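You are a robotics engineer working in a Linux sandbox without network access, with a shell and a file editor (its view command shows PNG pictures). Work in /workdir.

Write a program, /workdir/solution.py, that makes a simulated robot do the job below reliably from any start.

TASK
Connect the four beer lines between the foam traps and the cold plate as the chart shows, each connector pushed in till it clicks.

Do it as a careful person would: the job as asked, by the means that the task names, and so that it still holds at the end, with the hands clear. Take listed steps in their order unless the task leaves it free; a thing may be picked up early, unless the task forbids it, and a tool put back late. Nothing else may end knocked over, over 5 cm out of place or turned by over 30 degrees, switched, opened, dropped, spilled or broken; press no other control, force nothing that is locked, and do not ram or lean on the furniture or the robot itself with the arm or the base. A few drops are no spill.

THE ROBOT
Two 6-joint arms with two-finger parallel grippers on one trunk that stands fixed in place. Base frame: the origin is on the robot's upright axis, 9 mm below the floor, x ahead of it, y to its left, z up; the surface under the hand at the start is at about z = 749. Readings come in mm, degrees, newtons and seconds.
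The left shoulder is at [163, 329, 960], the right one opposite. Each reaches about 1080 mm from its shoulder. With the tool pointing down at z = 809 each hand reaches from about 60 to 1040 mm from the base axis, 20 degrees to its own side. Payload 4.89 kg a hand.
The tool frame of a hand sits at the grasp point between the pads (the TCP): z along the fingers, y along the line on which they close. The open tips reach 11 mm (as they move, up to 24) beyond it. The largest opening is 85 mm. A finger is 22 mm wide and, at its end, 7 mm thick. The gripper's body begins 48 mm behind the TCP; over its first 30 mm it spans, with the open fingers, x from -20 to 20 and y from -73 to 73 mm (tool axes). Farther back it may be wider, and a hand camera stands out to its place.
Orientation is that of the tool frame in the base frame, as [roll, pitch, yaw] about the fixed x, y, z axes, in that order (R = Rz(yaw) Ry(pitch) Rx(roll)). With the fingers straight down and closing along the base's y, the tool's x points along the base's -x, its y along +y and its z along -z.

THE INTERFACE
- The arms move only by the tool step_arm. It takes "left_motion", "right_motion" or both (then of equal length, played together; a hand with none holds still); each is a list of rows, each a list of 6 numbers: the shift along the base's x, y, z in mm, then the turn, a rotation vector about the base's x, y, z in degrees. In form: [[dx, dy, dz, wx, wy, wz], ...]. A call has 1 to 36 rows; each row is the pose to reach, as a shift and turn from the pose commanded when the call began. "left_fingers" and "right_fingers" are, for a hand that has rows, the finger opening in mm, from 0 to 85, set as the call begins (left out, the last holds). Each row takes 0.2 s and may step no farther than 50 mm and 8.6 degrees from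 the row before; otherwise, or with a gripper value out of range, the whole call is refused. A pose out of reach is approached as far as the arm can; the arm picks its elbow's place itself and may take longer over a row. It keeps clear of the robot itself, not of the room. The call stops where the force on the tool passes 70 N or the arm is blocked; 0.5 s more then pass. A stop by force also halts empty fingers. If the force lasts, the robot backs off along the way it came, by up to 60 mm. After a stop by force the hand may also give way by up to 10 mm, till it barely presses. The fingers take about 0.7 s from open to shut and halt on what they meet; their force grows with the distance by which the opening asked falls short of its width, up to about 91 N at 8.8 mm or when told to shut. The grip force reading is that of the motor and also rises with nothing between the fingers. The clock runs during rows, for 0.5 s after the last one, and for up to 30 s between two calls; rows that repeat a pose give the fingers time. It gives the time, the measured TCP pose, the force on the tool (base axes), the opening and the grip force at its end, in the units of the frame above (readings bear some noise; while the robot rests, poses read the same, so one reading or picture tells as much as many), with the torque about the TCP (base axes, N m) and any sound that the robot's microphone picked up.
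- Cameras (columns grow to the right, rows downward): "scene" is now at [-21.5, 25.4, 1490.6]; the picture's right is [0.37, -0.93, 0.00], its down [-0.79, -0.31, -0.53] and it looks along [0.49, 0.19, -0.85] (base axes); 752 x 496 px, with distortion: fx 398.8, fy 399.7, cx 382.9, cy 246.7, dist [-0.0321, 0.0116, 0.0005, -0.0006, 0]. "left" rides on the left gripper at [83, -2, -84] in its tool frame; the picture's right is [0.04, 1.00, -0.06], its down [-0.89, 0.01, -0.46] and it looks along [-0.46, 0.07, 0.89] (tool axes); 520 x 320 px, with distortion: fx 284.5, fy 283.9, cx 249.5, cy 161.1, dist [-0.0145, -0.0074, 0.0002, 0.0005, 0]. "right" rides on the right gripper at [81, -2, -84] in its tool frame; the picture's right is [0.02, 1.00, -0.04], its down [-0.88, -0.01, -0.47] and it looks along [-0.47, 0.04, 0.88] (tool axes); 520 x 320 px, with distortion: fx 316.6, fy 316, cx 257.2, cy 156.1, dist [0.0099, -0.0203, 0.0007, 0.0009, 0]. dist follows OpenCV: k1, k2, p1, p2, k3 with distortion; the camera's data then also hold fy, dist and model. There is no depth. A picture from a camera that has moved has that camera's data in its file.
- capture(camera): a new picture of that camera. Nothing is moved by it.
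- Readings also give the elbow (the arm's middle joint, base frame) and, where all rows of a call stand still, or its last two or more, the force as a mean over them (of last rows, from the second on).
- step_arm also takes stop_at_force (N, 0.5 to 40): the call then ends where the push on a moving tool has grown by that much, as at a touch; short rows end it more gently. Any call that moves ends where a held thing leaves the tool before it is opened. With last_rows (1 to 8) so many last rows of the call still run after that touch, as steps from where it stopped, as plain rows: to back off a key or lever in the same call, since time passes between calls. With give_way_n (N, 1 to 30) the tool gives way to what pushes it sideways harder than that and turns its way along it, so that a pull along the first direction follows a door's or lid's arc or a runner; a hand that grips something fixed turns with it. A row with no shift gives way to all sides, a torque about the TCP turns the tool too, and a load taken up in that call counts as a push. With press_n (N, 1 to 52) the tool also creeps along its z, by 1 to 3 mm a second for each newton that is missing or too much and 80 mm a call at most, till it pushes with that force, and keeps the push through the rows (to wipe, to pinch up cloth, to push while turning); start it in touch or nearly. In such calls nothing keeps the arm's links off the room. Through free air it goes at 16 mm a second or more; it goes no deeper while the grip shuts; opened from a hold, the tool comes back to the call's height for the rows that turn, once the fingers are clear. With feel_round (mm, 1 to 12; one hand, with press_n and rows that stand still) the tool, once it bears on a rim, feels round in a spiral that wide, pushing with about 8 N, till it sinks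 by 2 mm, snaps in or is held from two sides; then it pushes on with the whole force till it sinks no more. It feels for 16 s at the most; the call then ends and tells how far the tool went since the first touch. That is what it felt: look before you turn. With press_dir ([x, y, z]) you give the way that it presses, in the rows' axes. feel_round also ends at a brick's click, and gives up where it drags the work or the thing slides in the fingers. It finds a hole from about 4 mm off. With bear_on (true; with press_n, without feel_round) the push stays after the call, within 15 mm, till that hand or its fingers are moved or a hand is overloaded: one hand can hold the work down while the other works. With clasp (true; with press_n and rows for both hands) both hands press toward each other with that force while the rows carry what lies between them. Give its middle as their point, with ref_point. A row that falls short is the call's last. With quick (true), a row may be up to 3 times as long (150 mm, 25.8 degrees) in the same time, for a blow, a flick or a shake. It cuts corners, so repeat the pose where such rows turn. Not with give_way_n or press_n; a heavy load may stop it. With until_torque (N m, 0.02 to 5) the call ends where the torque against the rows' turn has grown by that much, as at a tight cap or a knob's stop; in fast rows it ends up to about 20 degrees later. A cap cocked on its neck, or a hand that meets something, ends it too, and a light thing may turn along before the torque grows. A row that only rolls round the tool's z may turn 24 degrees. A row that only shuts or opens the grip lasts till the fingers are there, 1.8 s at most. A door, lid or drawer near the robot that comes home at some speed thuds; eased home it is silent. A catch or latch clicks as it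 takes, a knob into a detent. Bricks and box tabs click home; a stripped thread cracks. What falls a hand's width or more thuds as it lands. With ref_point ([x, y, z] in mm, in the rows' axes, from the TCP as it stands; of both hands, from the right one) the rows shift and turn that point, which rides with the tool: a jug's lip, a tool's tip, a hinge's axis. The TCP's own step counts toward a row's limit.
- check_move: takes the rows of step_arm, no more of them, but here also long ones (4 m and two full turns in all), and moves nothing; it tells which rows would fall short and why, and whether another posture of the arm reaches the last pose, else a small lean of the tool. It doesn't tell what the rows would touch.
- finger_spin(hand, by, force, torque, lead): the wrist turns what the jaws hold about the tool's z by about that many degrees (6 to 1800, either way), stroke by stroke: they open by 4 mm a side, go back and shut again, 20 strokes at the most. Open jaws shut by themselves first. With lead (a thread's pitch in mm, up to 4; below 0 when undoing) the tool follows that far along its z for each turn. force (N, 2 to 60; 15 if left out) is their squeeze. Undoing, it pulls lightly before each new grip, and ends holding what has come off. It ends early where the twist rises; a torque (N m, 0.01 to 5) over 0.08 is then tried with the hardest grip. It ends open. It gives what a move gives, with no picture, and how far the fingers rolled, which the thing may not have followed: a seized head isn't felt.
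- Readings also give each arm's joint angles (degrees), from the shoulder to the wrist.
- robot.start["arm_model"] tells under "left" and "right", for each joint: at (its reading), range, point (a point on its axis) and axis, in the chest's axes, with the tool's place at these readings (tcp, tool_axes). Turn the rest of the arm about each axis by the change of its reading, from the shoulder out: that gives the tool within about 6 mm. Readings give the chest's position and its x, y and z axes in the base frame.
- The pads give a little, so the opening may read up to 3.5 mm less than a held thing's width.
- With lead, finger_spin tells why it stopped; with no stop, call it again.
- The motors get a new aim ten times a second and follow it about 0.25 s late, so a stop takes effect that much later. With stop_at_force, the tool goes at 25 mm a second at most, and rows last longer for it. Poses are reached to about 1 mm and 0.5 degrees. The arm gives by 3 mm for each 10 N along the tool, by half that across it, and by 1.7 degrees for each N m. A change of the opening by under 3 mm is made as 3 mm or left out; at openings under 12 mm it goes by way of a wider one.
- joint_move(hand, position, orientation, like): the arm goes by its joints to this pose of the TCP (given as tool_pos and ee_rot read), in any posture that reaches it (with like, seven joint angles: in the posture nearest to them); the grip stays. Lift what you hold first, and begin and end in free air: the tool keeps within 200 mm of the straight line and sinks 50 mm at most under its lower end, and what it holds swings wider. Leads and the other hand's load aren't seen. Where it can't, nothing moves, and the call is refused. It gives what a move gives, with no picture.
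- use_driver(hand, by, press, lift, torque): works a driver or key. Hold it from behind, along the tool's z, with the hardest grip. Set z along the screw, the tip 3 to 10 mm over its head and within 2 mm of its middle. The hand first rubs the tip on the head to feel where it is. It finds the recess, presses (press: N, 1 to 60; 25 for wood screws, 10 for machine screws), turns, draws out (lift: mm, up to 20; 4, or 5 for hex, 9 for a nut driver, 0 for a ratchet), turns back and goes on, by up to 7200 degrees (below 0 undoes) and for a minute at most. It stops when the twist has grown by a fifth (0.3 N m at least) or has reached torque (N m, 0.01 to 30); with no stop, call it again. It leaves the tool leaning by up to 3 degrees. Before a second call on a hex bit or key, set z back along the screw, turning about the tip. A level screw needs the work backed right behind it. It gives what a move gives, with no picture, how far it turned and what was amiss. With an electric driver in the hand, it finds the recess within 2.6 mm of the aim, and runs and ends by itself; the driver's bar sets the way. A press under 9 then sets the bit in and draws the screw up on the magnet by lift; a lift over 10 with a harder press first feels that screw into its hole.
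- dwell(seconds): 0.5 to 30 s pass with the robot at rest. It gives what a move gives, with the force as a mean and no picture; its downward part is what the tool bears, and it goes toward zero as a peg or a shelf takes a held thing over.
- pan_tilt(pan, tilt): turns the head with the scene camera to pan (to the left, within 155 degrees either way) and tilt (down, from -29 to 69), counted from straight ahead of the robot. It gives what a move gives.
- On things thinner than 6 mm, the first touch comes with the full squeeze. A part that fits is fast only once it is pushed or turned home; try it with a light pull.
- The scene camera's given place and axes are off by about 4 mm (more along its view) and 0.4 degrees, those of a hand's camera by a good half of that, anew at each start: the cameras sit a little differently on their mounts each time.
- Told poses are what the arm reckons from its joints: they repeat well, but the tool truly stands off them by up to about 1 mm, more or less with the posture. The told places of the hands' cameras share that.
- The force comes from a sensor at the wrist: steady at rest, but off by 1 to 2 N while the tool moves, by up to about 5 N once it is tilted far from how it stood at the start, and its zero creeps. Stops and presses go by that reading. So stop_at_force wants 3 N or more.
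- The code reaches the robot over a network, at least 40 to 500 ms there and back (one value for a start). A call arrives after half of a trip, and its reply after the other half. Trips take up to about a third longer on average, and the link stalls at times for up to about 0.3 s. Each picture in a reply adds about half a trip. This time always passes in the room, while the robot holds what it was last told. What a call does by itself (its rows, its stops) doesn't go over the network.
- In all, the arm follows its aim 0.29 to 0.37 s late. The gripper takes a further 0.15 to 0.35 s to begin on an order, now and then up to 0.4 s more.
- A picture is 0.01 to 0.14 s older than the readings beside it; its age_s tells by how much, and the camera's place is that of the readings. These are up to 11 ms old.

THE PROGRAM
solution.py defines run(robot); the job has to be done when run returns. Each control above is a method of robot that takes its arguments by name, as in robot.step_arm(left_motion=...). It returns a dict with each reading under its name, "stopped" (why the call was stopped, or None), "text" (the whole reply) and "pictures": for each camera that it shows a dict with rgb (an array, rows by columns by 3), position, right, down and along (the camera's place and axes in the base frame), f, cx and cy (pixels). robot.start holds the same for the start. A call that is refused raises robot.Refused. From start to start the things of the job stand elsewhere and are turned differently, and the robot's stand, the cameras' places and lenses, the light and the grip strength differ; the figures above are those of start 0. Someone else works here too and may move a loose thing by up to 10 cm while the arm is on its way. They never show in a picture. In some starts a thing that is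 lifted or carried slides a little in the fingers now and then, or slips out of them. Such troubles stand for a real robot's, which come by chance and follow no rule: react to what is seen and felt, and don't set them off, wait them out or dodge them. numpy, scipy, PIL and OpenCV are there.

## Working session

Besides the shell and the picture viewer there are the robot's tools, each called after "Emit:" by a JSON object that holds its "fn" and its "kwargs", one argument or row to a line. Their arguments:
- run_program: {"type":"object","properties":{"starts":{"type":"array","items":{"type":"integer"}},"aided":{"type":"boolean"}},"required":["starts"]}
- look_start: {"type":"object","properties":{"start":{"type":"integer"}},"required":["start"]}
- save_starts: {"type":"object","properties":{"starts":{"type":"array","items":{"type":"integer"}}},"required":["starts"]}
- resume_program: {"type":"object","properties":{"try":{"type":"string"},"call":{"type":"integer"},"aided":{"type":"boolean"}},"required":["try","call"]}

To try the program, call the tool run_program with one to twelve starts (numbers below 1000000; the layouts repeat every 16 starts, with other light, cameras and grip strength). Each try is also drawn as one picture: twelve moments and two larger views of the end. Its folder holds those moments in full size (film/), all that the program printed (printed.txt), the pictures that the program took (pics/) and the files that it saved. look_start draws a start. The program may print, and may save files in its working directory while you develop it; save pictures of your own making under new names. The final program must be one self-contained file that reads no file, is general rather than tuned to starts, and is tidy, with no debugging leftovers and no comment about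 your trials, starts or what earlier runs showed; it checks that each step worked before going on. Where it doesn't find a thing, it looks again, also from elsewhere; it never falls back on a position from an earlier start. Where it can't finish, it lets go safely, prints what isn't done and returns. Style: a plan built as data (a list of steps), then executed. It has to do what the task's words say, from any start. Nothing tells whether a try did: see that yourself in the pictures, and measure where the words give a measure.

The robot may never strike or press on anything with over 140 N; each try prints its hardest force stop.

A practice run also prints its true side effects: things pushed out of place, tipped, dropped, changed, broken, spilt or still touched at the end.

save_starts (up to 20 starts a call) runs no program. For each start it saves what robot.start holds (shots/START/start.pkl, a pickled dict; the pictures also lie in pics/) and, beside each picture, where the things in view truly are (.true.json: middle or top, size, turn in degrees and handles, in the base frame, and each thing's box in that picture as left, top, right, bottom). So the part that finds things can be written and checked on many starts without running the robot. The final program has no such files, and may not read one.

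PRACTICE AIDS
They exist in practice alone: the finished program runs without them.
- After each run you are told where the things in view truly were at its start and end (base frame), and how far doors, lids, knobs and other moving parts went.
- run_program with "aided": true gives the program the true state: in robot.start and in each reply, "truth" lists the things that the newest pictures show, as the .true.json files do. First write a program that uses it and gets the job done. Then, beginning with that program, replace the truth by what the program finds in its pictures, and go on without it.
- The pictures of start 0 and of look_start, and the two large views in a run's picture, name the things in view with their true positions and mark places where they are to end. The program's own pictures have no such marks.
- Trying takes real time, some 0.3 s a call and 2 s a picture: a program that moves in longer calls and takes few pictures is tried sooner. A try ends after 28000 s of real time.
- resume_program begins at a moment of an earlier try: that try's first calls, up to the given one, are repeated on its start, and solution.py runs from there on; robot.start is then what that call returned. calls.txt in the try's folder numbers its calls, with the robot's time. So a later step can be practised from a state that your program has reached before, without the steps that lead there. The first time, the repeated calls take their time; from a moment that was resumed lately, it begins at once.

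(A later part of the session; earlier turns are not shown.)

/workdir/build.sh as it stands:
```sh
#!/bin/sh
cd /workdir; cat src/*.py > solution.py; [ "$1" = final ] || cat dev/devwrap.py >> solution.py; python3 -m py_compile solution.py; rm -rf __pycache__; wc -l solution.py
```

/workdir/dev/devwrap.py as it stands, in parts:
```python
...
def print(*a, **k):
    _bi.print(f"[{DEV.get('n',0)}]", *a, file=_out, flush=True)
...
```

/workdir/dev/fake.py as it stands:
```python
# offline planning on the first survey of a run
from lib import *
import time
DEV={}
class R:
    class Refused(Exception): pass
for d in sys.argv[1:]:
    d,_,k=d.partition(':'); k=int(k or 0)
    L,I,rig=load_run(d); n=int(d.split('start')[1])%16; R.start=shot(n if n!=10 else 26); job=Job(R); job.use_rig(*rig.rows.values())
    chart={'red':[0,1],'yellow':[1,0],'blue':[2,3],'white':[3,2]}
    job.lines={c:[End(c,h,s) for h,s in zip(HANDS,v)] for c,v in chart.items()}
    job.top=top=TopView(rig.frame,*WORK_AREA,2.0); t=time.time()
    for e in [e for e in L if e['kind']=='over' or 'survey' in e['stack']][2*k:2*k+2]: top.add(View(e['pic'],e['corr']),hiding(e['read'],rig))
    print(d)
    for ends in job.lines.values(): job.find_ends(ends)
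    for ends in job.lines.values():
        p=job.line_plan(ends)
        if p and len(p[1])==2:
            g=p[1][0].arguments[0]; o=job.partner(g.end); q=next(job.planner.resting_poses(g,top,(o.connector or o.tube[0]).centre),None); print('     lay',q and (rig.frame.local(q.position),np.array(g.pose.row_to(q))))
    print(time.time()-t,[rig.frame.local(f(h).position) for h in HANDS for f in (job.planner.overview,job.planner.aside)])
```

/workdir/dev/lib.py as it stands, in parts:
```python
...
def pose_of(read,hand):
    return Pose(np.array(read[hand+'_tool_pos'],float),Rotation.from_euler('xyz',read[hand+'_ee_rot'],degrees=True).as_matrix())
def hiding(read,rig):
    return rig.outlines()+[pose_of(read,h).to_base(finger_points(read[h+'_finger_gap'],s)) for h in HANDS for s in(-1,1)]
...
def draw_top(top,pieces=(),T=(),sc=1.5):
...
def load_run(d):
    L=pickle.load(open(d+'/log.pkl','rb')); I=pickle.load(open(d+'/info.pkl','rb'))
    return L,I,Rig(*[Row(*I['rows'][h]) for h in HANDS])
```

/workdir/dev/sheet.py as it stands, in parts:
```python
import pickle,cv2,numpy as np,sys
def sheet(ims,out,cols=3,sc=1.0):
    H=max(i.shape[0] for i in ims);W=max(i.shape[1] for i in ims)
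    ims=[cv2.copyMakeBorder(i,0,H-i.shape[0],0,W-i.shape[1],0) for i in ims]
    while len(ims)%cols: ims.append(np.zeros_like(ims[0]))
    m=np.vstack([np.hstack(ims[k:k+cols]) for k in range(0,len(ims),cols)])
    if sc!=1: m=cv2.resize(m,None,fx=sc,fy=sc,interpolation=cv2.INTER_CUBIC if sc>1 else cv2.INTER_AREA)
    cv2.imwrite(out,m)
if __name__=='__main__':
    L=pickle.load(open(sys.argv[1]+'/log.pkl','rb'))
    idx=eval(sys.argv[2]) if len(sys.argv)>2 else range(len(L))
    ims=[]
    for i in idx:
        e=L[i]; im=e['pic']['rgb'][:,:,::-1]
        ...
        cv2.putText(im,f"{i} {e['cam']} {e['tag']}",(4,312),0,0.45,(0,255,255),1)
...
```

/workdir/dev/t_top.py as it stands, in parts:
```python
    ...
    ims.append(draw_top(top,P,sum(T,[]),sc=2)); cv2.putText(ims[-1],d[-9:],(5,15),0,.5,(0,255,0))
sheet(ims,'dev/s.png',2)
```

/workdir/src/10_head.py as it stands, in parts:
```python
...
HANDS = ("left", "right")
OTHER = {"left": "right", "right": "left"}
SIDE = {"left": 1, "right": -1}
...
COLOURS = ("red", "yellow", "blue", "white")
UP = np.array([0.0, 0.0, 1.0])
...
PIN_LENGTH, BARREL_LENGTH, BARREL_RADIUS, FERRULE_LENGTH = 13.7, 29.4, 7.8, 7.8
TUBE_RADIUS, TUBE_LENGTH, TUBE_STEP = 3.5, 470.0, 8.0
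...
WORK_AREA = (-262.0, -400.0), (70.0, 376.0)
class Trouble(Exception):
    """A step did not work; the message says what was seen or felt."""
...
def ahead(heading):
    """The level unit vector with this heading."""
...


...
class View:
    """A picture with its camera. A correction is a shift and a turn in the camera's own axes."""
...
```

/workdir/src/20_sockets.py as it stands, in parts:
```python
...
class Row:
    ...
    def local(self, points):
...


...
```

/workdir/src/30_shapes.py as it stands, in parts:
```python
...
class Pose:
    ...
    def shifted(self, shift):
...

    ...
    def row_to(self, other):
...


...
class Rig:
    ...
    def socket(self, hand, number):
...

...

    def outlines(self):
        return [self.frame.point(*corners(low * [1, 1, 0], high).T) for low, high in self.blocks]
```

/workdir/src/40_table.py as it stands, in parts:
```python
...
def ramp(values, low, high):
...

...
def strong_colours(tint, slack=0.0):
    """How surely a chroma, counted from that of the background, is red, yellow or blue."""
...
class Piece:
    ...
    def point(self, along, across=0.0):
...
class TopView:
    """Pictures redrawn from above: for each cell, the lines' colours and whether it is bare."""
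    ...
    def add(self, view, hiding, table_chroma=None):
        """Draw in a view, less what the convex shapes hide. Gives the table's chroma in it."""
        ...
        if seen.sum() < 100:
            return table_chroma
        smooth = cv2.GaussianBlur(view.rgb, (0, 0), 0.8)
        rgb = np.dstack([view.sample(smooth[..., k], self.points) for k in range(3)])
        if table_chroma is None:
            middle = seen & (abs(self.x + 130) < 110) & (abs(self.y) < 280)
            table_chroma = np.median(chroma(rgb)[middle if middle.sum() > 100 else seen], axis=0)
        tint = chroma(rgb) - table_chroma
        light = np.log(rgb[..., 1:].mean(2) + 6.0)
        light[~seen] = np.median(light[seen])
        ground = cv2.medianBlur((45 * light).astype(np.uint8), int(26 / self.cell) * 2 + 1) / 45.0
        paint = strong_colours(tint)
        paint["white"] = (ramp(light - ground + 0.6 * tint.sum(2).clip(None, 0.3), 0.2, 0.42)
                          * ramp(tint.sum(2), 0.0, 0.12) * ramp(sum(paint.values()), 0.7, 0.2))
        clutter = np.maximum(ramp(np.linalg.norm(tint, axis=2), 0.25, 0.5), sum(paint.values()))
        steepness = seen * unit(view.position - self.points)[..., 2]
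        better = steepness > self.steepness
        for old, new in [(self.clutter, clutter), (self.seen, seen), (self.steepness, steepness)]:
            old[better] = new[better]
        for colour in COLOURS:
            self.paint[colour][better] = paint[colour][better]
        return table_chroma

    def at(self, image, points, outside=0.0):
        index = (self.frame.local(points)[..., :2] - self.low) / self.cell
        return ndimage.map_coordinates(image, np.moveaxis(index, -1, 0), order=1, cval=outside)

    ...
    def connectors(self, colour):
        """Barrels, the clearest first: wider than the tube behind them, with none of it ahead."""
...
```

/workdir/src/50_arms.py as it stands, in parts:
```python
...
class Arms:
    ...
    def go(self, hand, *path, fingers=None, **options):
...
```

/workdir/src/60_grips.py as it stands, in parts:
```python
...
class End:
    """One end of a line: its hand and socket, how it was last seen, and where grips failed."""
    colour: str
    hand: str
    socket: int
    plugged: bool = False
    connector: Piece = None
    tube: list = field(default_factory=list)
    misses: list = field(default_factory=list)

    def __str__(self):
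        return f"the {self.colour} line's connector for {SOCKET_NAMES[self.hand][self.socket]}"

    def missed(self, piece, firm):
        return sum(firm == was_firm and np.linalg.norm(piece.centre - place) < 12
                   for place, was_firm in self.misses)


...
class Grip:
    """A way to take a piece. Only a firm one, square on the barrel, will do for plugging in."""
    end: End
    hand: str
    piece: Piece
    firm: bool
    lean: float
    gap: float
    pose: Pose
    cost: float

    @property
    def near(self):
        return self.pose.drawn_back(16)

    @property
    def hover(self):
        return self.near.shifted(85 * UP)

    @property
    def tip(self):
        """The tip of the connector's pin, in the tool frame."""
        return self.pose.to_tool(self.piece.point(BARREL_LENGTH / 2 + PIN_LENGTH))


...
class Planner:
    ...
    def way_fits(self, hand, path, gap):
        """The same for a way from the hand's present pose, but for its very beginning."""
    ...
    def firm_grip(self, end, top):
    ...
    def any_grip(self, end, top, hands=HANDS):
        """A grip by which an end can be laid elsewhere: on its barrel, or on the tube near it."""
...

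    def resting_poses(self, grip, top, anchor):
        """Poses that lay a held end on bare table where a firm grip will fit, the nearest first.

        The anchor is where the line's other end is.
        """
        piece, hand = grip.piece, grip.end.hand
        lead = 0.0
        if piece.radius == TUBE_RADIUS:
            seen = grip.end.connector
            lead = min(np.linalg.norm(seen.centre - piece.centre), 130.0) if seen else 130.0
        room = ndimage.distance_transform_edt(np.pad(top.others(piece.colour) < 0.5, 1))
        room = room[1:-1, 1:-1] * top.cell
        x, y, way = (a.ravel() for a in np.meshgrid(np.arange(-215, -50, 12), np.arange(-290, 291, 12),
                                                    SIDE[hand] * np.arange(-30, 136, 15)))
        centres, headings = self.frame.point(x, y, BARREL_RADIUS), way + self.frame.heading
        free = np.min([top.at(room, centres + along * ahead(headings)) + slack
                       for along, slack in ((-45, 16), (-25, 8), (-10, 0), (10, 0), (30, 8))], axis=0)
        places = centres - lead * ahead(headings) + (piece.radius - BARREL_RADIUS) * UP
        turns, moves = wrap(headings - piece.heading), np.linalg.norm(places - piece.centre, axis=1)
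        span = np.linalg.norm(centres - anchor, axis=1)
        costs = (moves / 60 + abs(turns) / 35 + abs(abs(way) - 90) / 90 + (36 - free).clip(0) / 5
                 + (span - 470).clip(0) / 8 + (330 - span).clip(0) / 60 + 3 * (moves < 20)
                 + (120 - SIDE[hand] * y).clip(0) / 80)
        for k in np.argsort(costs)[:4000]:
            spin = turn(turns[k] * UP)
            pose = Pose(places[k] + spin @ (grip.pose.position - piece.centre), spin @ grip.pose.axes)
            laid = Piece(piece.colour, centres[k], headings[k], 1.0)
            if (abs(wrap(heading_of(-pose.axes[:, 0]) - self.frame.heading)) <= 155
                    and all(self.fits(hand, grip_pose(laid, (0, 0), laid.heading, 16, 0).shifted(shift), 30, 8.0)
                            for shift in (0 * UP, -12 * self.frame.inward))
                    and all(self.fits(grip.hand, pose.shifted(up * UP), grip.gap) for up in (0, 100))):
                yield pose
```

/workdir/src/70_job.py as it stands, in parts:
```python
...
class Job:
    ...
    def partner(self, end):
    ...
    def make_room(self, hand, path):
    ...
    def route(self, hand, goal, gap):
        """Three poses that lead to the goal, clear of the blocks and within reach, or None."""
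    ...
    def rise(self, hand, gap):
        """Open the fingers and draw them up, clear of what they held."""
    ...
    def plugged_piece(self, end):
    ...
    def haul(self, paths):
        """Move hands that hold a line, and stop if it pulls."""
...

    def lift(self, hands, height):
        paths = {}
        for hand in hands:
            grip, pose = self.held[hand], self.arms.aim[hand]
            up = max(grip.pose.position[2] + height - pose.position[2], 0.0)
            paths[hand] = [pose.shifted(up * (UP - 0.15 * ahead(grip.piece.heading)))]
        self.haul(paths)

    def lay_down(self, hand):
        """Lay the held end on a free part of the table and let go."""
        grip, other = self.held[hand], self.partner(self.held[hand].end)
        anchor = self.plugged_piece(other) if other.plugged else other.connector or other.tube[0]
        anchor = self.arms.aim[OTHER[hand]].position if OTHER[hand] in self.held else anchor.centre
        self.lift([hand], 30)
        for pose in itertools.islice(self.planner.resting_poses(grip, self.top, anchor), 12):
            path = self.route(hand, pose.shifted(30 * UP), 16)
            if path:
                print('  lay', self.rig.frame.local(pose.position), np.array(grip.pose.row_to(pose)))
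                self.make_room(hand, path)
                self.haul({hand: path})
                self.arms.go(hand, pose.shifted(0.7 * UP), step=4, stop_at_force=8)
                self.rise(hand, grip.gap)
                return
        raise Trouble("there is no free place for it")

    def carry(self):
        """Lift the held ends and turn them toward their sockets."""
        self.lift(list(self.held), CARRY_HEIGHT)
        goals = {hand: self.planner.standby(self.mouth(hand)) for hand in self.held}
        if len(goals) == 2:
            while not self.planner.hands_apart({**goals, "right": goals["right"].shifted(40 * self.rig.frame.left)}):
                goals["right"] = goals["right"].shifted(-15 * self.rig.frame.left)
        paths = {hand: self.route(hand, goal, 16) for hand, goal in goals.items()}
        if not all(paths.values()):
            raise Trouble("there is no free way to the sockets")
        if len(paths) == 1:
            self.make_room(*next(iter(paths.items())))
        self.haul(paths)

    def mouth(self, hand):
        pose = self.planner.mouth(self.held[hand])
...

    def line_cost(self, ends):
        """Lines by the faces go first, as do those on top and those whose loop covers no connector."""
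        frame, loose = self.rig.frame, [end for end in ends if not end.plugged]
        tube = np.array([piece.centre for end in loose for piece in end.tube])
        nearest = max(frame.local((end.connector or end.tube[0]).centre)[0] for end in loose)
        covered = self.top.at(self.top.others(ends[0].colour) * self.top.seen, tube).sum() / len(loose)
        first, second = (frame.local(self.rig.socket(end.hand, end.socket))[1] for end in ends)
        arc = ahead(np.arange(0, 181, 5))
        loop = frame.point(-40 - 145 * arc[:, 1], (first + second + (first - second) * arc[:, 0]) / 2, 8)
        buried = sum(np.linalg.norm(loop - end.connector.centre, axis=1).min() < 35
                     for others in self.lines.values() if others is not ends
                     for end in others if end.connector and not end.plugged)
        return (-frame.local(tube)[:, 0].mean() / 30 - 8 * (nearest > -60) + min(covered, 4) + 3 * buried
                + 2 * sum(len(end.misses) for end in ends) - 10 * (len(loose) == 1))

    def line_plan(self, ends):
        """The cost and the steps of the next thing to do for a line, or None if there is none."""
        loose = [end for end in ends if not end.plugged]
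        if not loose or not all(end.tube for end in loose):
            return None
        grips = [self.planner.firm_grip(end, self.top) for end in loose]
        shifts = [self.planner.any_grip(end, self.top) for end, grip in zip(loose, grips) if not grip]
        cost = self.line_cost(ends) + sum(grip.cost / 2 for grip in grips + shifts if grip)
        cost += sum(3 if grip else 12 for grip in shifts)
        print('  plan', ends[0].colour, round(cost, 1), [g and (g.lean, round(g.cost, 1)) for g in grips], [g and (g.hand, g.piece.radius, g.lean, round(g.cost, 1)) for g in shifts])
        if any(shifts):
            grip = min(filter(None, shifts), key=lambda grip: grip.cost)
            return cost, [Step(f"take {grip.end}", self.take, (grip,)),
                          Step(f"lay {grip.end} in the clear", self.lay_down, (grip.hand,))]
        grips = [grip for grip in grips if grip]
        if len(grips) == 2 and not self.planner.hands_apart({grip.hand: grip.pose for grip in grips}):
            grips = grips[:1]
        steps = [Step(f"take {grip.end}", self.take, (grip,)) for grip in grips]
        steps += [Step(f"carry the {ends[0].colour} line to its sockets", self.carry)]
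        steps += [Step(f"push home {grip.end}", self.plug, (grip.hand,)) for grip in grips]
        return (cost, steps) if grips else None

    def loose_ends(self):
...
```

View /workdir/runs/011_start3/film.png

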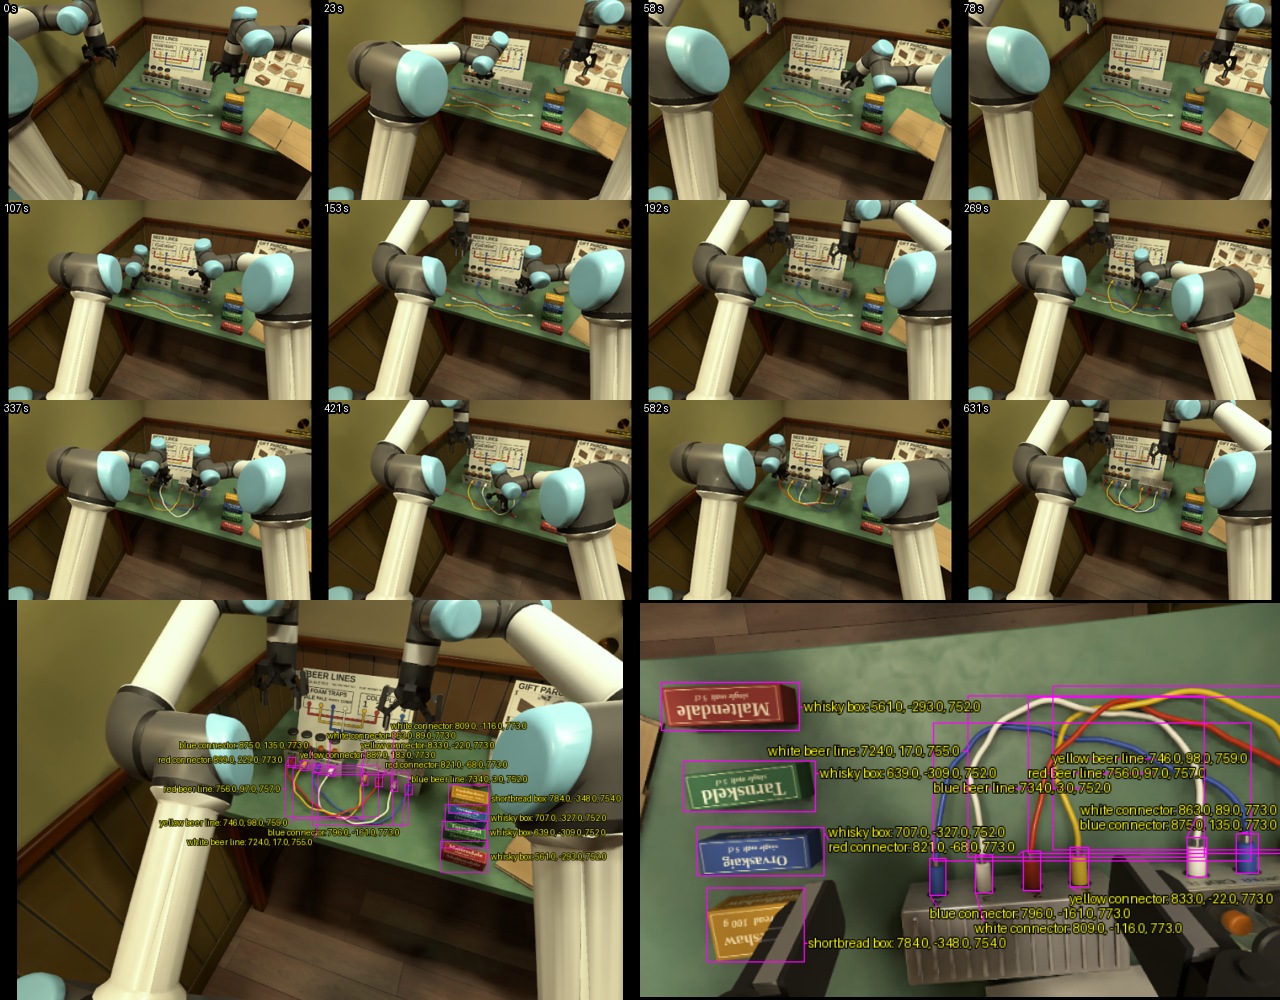

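```bash
cd /workdir && cat > dev/t_close.py <<'E'
# t_close.py RUN n1 n2 ... : picture and its top view, by call number
from lib import *
d=sys.argv[1]; L,I,rig=load_run(d); ims=[]; tc={}
for e in [e for e in L if 'survey' in e['stack']][:2]:
    tc[e['cam']]=TopView(rig.frame,*WORK_AREA,2.0).add(View(e['pic'],e['corr']),hiding(e['read'],rig))
for n in map(int,sys.argv[2:]):
    e=min(L,key=lambda e:abs(e['n']-n)); v=View(e['pic'],e['corr'])
    if 'survey' in e['stack']:
        top=TopView(rig.frame,*WORK_AREA,2.0); sc=1.34
        for f in L:
            if 'survey' in f['stack'] and abs(f['n']-e['n'])<=1: top.add(View(f['pic'],f['corr']),hiding(f['read'],rig),tc[f['cam']])
    else:
        m=rig.frame.local(pose_of(e['read'],e['cam']).position)[:2]; top=TopView(rig.frame,m-140,m+140,1.0); sc=1.14
        top.add(v,hiding(e['read'],rig),tc[e['cam']])
    im=e['pic']['rgb'][::-1,::-1,::-1].copy(); cv2.putText(im,e['tag'],(4,312),0,.45,(0,255,255))
    ims+=[im,draw_top(top,[p for c in COLOURS for p in top.connectors(c)],sc=sc)]
sheet(ims,'dev/s.png',4,0.9)
E
python3 dev/t_close.py runs/011_start3 71 181 221 246 281 315
```

```text
(no output)
```

View /workdir/dev/s.png

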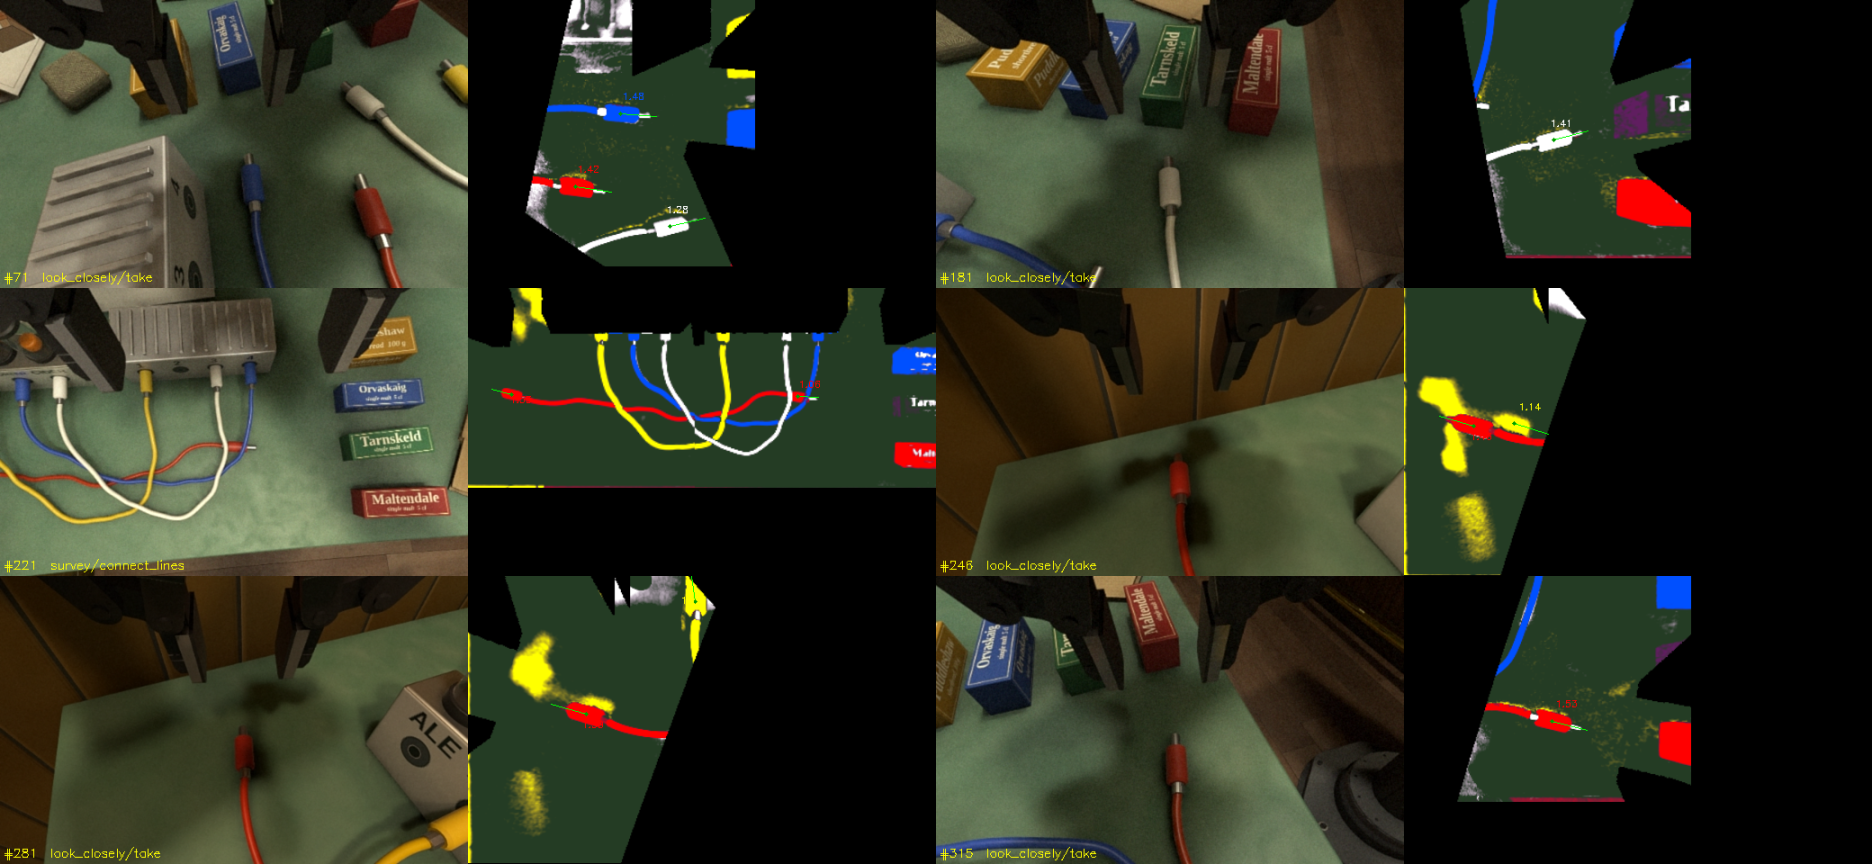

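```bash
cd /workdir && cat > dev/ed.py <<'E'
def ed(f,*pairs):
    f='/workdir/'+f; s=open(f).read()
    for p in pairs:
        if len(p)==2:
            assert s.count(p[0])==1,(f,s.count(p[0]),p[0]); s=s.replace(*p)
        else:
            a=s.index(p[0]); b=s.index(p[1],a+1) if p[1] else len(s); s=s[:a]+p[2]+s[b:]
    open(f,'w').write(s)
E
PYTHONPATH=dev python3 - <<'E'
from ed import ed
ed('src/40_table.py',
('        light = np.log(rgb[..., 1:]','        steepness = seen','''        paint = strong_colours(tint)
        shadowy = paint["yellow"]
        paint["yellow"] = shadowy * ramp(self.brighter(rgb[..., 0], seen), 0.08, 0.35)
        pale = self.brighter(rgb[..., 1:].mean(2), seen) + 0.6 * tint.sum(2).clip(None, 0.25)
        paint["white"] = (ramp(pale, 0.2, 0.42) * ramp(tint.sum(2), 0.0, 0.12)
                          * ramp(sum(paint.values()), 0.7, 0.2))
        odd = ramp(np.linalg.norm(tint, axis=2), 0.3, 0.55) * (tint[..., 0] < 0.0) * (1 - shadowy)
        clutter = np.maximum(odd, sum(paint.values()))
'''),
('    def at(self','''    def brighter(self, channel, seen):
        """The log ratio of a channel to its surroundings."""
        nearest = ndimage.distance_transform_edt(~seen, return_distances=False, return_indices=True)
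        light = np.log(channel + 6.0)[tuple(nearest)]
        return light - cv2.medianBlur((45 * light).astype(np.uint8), int(52 / self.cell) | 1) / 45.0

    def at(self'''))
ed('src/30_shapes.py',
('    def outlines',None,'''    def outlines(self):
        grid = np.array(list(itertools.product(np.linspace(0, 1, 9), repeat=3)))
        return [self.frame.point(*(high + grid * (low * [1, 1, 0] - high)).T) for low, high in self.blocks]

    def loop(self, trap, socket):
        """About where a line will lie on the table when it is plugged in at both ends."""
        first, second = (self.frame.local(self.socket(*end))[1] for end in zip(HANDS, (trap, socket)))
        across, out, _ = ahead(np.arange(1, 180, 2)).T
        depth = 0.53 * TUBE_LENGTH - 0.42 * (first - second)
        return self.frame.point(-25 - (depth + 15) * out ** 0.75,
                                (first + second + (first - second) * across) / 2, BARREL_RADIUS)


'''))
ed('src/60_grips.py',
('    plugged: bool = False\n','    plugged: bool = False\n    moved_clear: bool = False\n'),
('''    @property
    def tip(self)''','''    @property
    def lead(self):
        """How much of the line hangs between the fingers and the barrel."""
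        if self.piece.radius > TUBE_RADIUS:
            return 0.0
        seen = self.end.connector
        return min(np.linalg.norm(seen.centre - self.piece.centre), 130.0) if seen else 130.0

    @property
    def tip(self)'''),
('    def resting_poses','        room = ndimage','''    def resting_poses(self, grip, top, anchor, loops):
        """Poses that lay a held end on bare table where a firm grip will fit, the nearest first.

        The anchor is where the line's other end is; the loops are where other lines will lie.
        Each pose comes with the way that the connector will point.
        """
        piece, hand, lead = grip.piece, grip.end.hand, grip.lead
'''),
('''                 + (120 - SIDE[hand] * y).clip(0) / 80)''','''                 + (120 - SIDE[hand] * y).clip(0) / 80 + (42 - cKDTree(loops).query(centres)[0]).clip(0) / 6)'''),
("(span - 470).clip(0) / 8","(span - 470).clip(0) / (4 if tied else 70)"),
("def resting_poses(self, grip, top, anchor, loops)","def resting_poses(self, grip, top, anchor, tied, loops)"),
("The anchor is where the line's other end is; the loops are where other lines will lie.\n        Each","The anchor is where the line's other end is, tied there or not; the loops are where other\n        lines will lie. Each"),
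("                yield pose\n","                yield pose, ahead(headings[k])\n"))
ed('src/70_job.py',
('    def lift(self','    def carry','''    def lift(self, hands, height):
        """Draw held ends back from under whatever lies on their pins, and raise them."""
        paths = {}
        for hand in hands:
            grip, pose = self.held[hand], self.arms.aim[hand]
            up = max(grip.pose.position[2] + height - pose.position[2], 0.0) * UP
            for back in (14 * (up[2] > height - 5), 0):
                paths[hand] = [pose.shifted(share * up - back * ahead(grip.piece.heading))
                               for share in (0.25, 1.0)]
                if self.planner.way_fits(hand, paths[hand], 16):
                    break
        self.haul(paths)

    def loop(self, colour):
        return self.rig.loop(*(end.socket for end in self.lines[colour]))

    def lay_down(self, hand):
        """Lift the held end clear, trail it onto a free part of the table and let go."""
        grip, other = self.held[hand], self.partner(self.held[hand].end)
        anchor = self.plugged_piece(other) if other.plugged else other.connector or other.tube[0]
        anchor = self.arms.aim[OTHER[hand]].position if OTHER[hand] in self.held else anchor.centre
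        loops = np.vstack([self.loop(colour) for colour in COLOURS if colour != other.colour])
        places = self.planner.resting_poses(grip, self.top, anchor,
                                            other.plugged or OTHER[hand] in self.held, loops)
        height = 55 + 0.8 * grip.lead
        self.lift([hand], height)
        for pose, way in itertools.islice(places, 25):
            above = pose.shifted(height * UP + 0.6 * grip.lead * way)
            path = self.route(hand, above, 16)
            if path:
                print('  lay', self.rig.frame.local(pose.position + grip.lead * way), np.array(grip.pose.row_to(pose)))
                self.make_room(hand, path)
                self.haul({hand: path})
                self.arms.go(hand, pose.shifted(0.7 * UP), step=5, stop_at_force=8)
                self.rise(hand, grip.gap)
                grip.end.moved_clear = True
                return
        raise Trouble("there is no free place for it")

'''),
('    def line_cost','        print(\'  plan\'','''    def in_the_way(self, ends):
        """The loose connectors of other lines that this line's loop would cover."""
        return [end for end in self.loose_ends() if end.colour != ends[0].colour and end.connector
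                and np.linalg.norm(self.loop(ends[0].colour) - end.connector.centre, axis=1).min() < 27]

    def line_cost(self, loose):
        """A line that is half done goes first, then those by the faces and those that lie on top."""
        frame, colour = self.rig.frame, loose[0].colour
        tube = np.array([piece.centre for end in loose for piece in end.tube])
        nearest = max(frame.local((end.connector or end.tube[0]).centre)[0] for end in loose)
        above = {end.colour for end in self.loose_ends()} - {colour}
        covered = sum(self.top.at(self.top.paint[name], tube).sum() for name in above) / len(loose)
        return (-frame.local(tube)[:, 0].mean() / 30 - 6 * (nearest > -60) + min(covered, 4)
                + 2 * sum(len(end.misses) for end in loose) - 10 * (len(loose) == 1))

    def line_plan(self, ends):
        """The cost and the steps of the next thing to do for a line, or None if there is none."""
        loose = [end for end in ends if not end.plugged]
        if not loose or not all(end.tube for end in loose):
            return None
        grips = [self.planner.firm_grip(end, self.top) for end in loose]
        shifts = [self.planner.any_grip(end, self.top) for end, grip in zip(loose, grips) if not grip]
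        shifts += filter(None, [self.planner.any_grip(end, self.top) for end in self.in_the_way(ends)
                                if not end.moved_clear and not end.misses])
        cost = self.line_cost(loose) + sum(grip.cost / 2 for grip in grips + shifts if grip)
        cost += sum(3 if grip else 12 for grip in shifts) + 2 * len(self.in_the_way(ends))
'''))
E
./build.sh; python3 dev/fake.py runs/011* runs/009* | grep -v "^  [a-z]* \(left\|right\) (arr" | cut -c1-150;  python3 dev/t_close.py runs/011_start3 71 181 129 246 281 315
cat > dev/sum.sh <<'E'
#!/bin/sh
# short summary of runs
for d in "$@"; do echo "== $d  $(tail -1 $d/out.txt | cut -c1-200)"; grep -h "Trying\|CRASH\|Error\|STEP lay" $d/out.txt | cut -c1-230; echo "   pushes: $(grep -h '  push' $d/out.txt | awk '{printf "%s%s ", ($2=="push+"?"+":""), ($0~/snap/?"S":"-")}')"; done
E
chmod +x dev/sum.sh
```

```text
1530 solution.py
runs/011_start3
  plan red 5.5 [(26, 1.4), (11.0, 0.1)] []
  plan yellow 7.7 [(11.0, 0.3), (11.0, 0.1)] []
  plan blue 3.1 [(16, 0.5), (11.0, 2.7)] [('right', 7.8, 11.0, 0.1)]
Traceback (most recent call last):
  File "/workdir/dev/fake.py", line 19, in <module>
    g=p[1][0].arguments[0]; o=job.partner(g.end); q=next(job.planner.resting_poses(g,top,(o.connector or o.tube[0]).centre),None); print('     lay',q and (rig.frame.local(q.position),np.array(g.pose.row_to(q))))
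                                                         ~~~~~~~~~~~~~~~~~~~~~~~~~^^^^^^^^^^^^^^^^^^^^^^^^^^^^^^^^^^^^^^^^^
TypeError: Planner.resting_poses() missing 2 required positional arguments: 'tied' and 'loops'
```

View /workdir/dev/s.png

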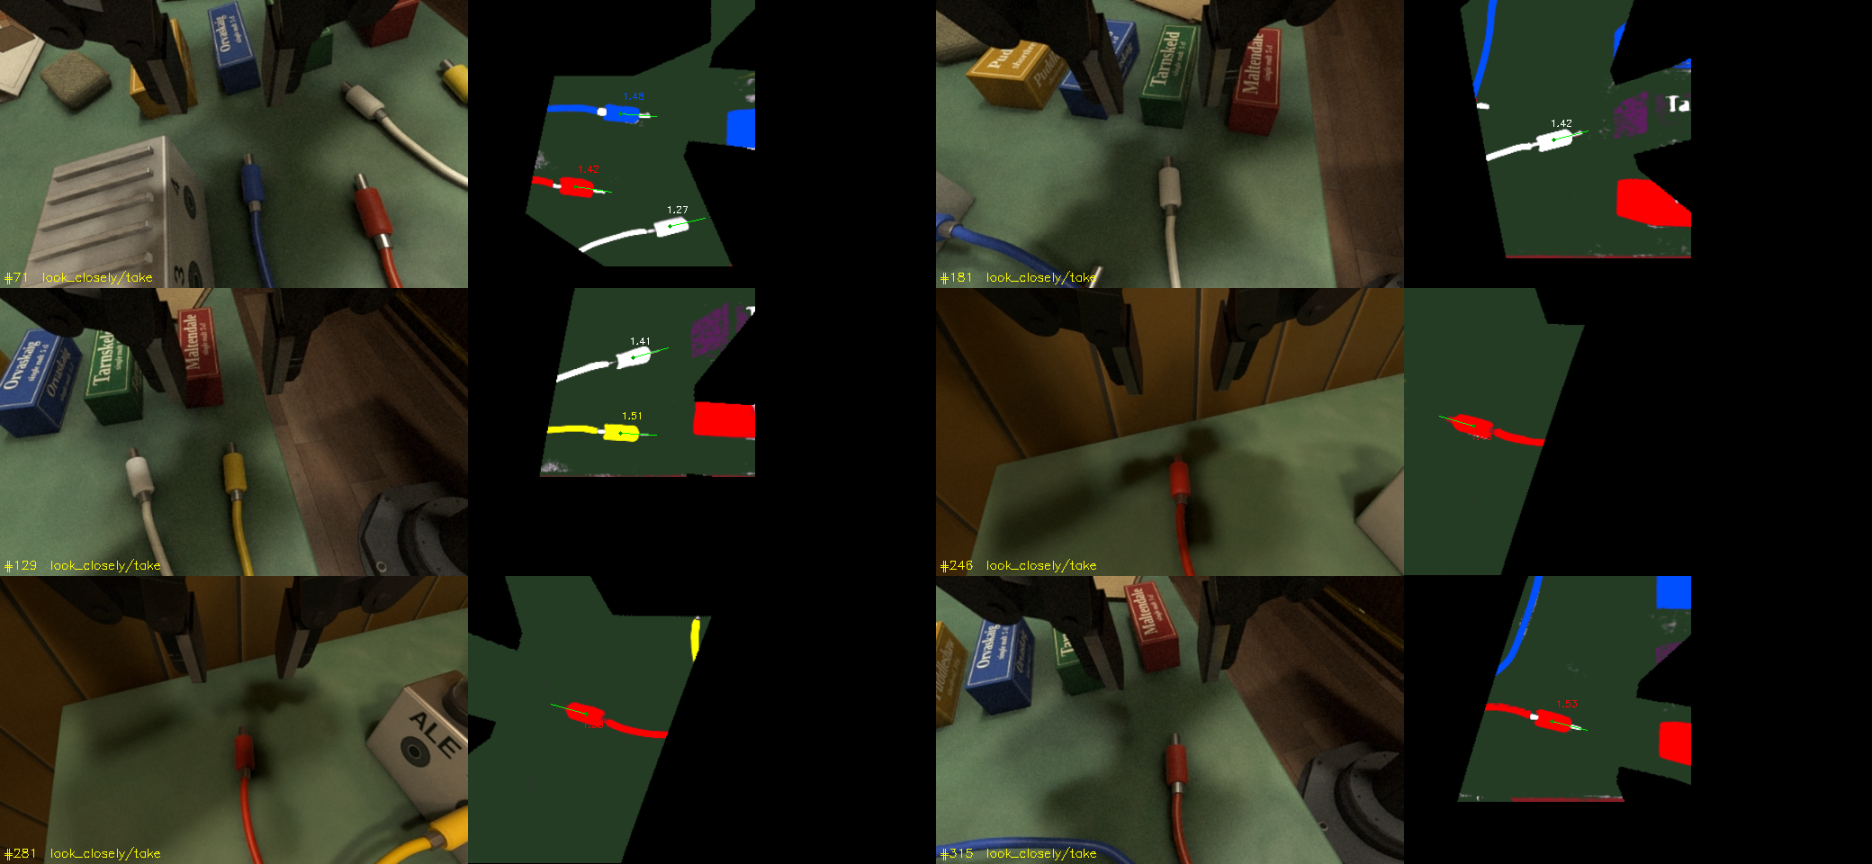

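```bash
cd /workdir && PYTHONPATH=dev python3 - <<'E'
from ed import ed
ed('src/40_table.py',
('''        shadowy = paint["yellow"]
        paint["yellow"] = shadowy * ramp(''','''        # Deep shade has the hue of the yellow line, but is not brighter than what lies round it.
        shade = (tint[..., 1] < 0) * (tint[..., 0] > -0.1) * (rgb[..., 0] < np.median(rgb[seen, 0]))
        paint["yellow"] *= ramp('''),
("* (tint[..., 0] < 0.0) * (1 - shadowy)","* ~shade"))
ed('dev/fake.py',("(o.connector or o.tube[0]).centre),None); print('     lay',q and (rig.frame.local(q.position),np.array(g.pose.row_to(q))))","(o.connector or o.tube[0]).centre,False,np.vstack([job.loop(c) for c in COLOURS if c!=o.colour])),None); print('     lay',g.end,q and (rig.frame.local(q[0].position+g.lead*q[1]),np.array(g.pose.row_to(q[0]))))"))
E
./build.sh; python3 dev/fake.py runs/011* runs/009* | grep -v "^  [a-z]* \(left\|right\) (arr" | cut -c1-170
```

```text
1531 solution.py
runs/011_start3
  plan red 5.5 [(26, 1.4), (11.0, 0.1)] []
  plan yellow 7.7 [(11.0, 0.3), (11.0, 0.1)] []
  plan blue 3.1 [(16, 0.5), (11.0, 2.7)] [('right', 7.8, 11.0, 0.1)]
     lay the red line's connector for socket 2 (array([-95. , -92.9,  26.4]), array([35.5, 71.6,  0. ,  0. , -0. ,  7.9]))
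  plan white 5.9 [(11.0, 0.1), (11.0, 0.1)] []
1.3824937343597412 [array([-102.9,  165.5,  309.9]), array([-262.9,  165.5,  489.9]), array([-101.4, -168.2,  305.1]), array([-101.4, -398.2,  305.1])]
runs/009_start13
  plan red 18.6 [(16, 0.5), None] [('right', 7.8, 0, 4.0), ('left', 7.8, 11.0, 2.4)]
     lay the white line's connector for CIDER (array([-179. ,  186.4,   26.4]), array([-68.8,  10. ,   0. ,  -0. ,   0. ,   6.6]))
  plan yellow 8.4 [(11.0, 1.1), (11.0, 0.1)] []
  plan blue 10.5 [(11.0, 0.9), None] [('right', 7.8, 11.0, 3.7), ('right', 7.8, 0, 4.0)]
     lay the blue line's connector for socket 4 (array([-140. , -226.4,   26.4]), array([-47.6,  19.4,   0. ,   0. ,  -0. ,   4.3]))
  plan white 18.9 [None, (11.0, 0.1)] [('left', 7.8, 11.0, 2.4), ('right', 7.8, 0, 4.0)]
     lay the white line's connector for CIDER (array([-179. ,  186.4,   26.4]), array([-68.8,  10. ,   0. ,  -0. ,   0. ,   6.6]))
1.3271453380584717 [array([-133.2,  168.4,  309.8]), array([-293.2,  168.4,  489.8]), array([ -93.5, -164.4,  305. ]), array([ -93.5, -394.4,  305. ])]
runs/009_start8
  red right None 45
  plan red 8.1 [None, None] [('right', 7.8, 11.0, 5.0), ('right', 3.5, 33, 7.7)]
     lay the red line's connector for ALE (array([-80.4, 279.8,  30.1]), array([-43.7,  58.4,   0. ,  -0. ,  -0. ,  -0.2]))
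  plan yellow 3.4 [None, (11.0, 0.6)] [('right', 7.8, 11.0, 2.1)]
     lay the yellow line's connector for PALE (array([-71. , 280.9,  26.4]), array([ 60.6, -31. ,   0. ,   0. ,  -0. ,   9.9]))
  plan blue 3.7 [(11.0, 0.1), (11.0, 0.1)] []
  plan white 16.0 [None, (11.0, 0.1)] [('right', 7.8, 11.0, 2.1), ('right', 7.8, 11.0, 0.6)]
     lay the yellow line's connector for socket 1 (array([ -84.3, -237.1,   26.4]), array([-27.1, -89.6,   0. ,   0. ,   0. ,  -1.7]))
1.9044299125671387 [array([-98.3, 174.2, 307.9]), array([-98.3, 174.2, 487.9]), array([ -99.1, -170.3,  306.7]), array([ -99.1, -400.3,  306.7])]
runs/009_start9
  blue left None 45
  plan red 5.1 [(11.0, 0.1), (11.0, 0.1)] []
  plan yellow 6.5 [(16, 0.5), (11.0, 0.1)] []
  plan blue 3.0 [None, (11.0, 0.1)] [('left', 3.5, 11.0, 8.5)]
     lay the blue line's connector for PORTER (array([-215. ,  136.1,   26.4]), array([-166.8,   16.1,    0. ,   -0. ,   -0. ,   10. ]))
  plan white -0.9 [(16, 0.5), (11.0, 0.1)] []
1.5693244934082031 [array([-132.8,  167.2,  310.2]), array([-212.8,  167.2,  490.2]), array([ -99.1, -164.6,  304.1]), array([ -99.1, -394.6,  304.1])]
```

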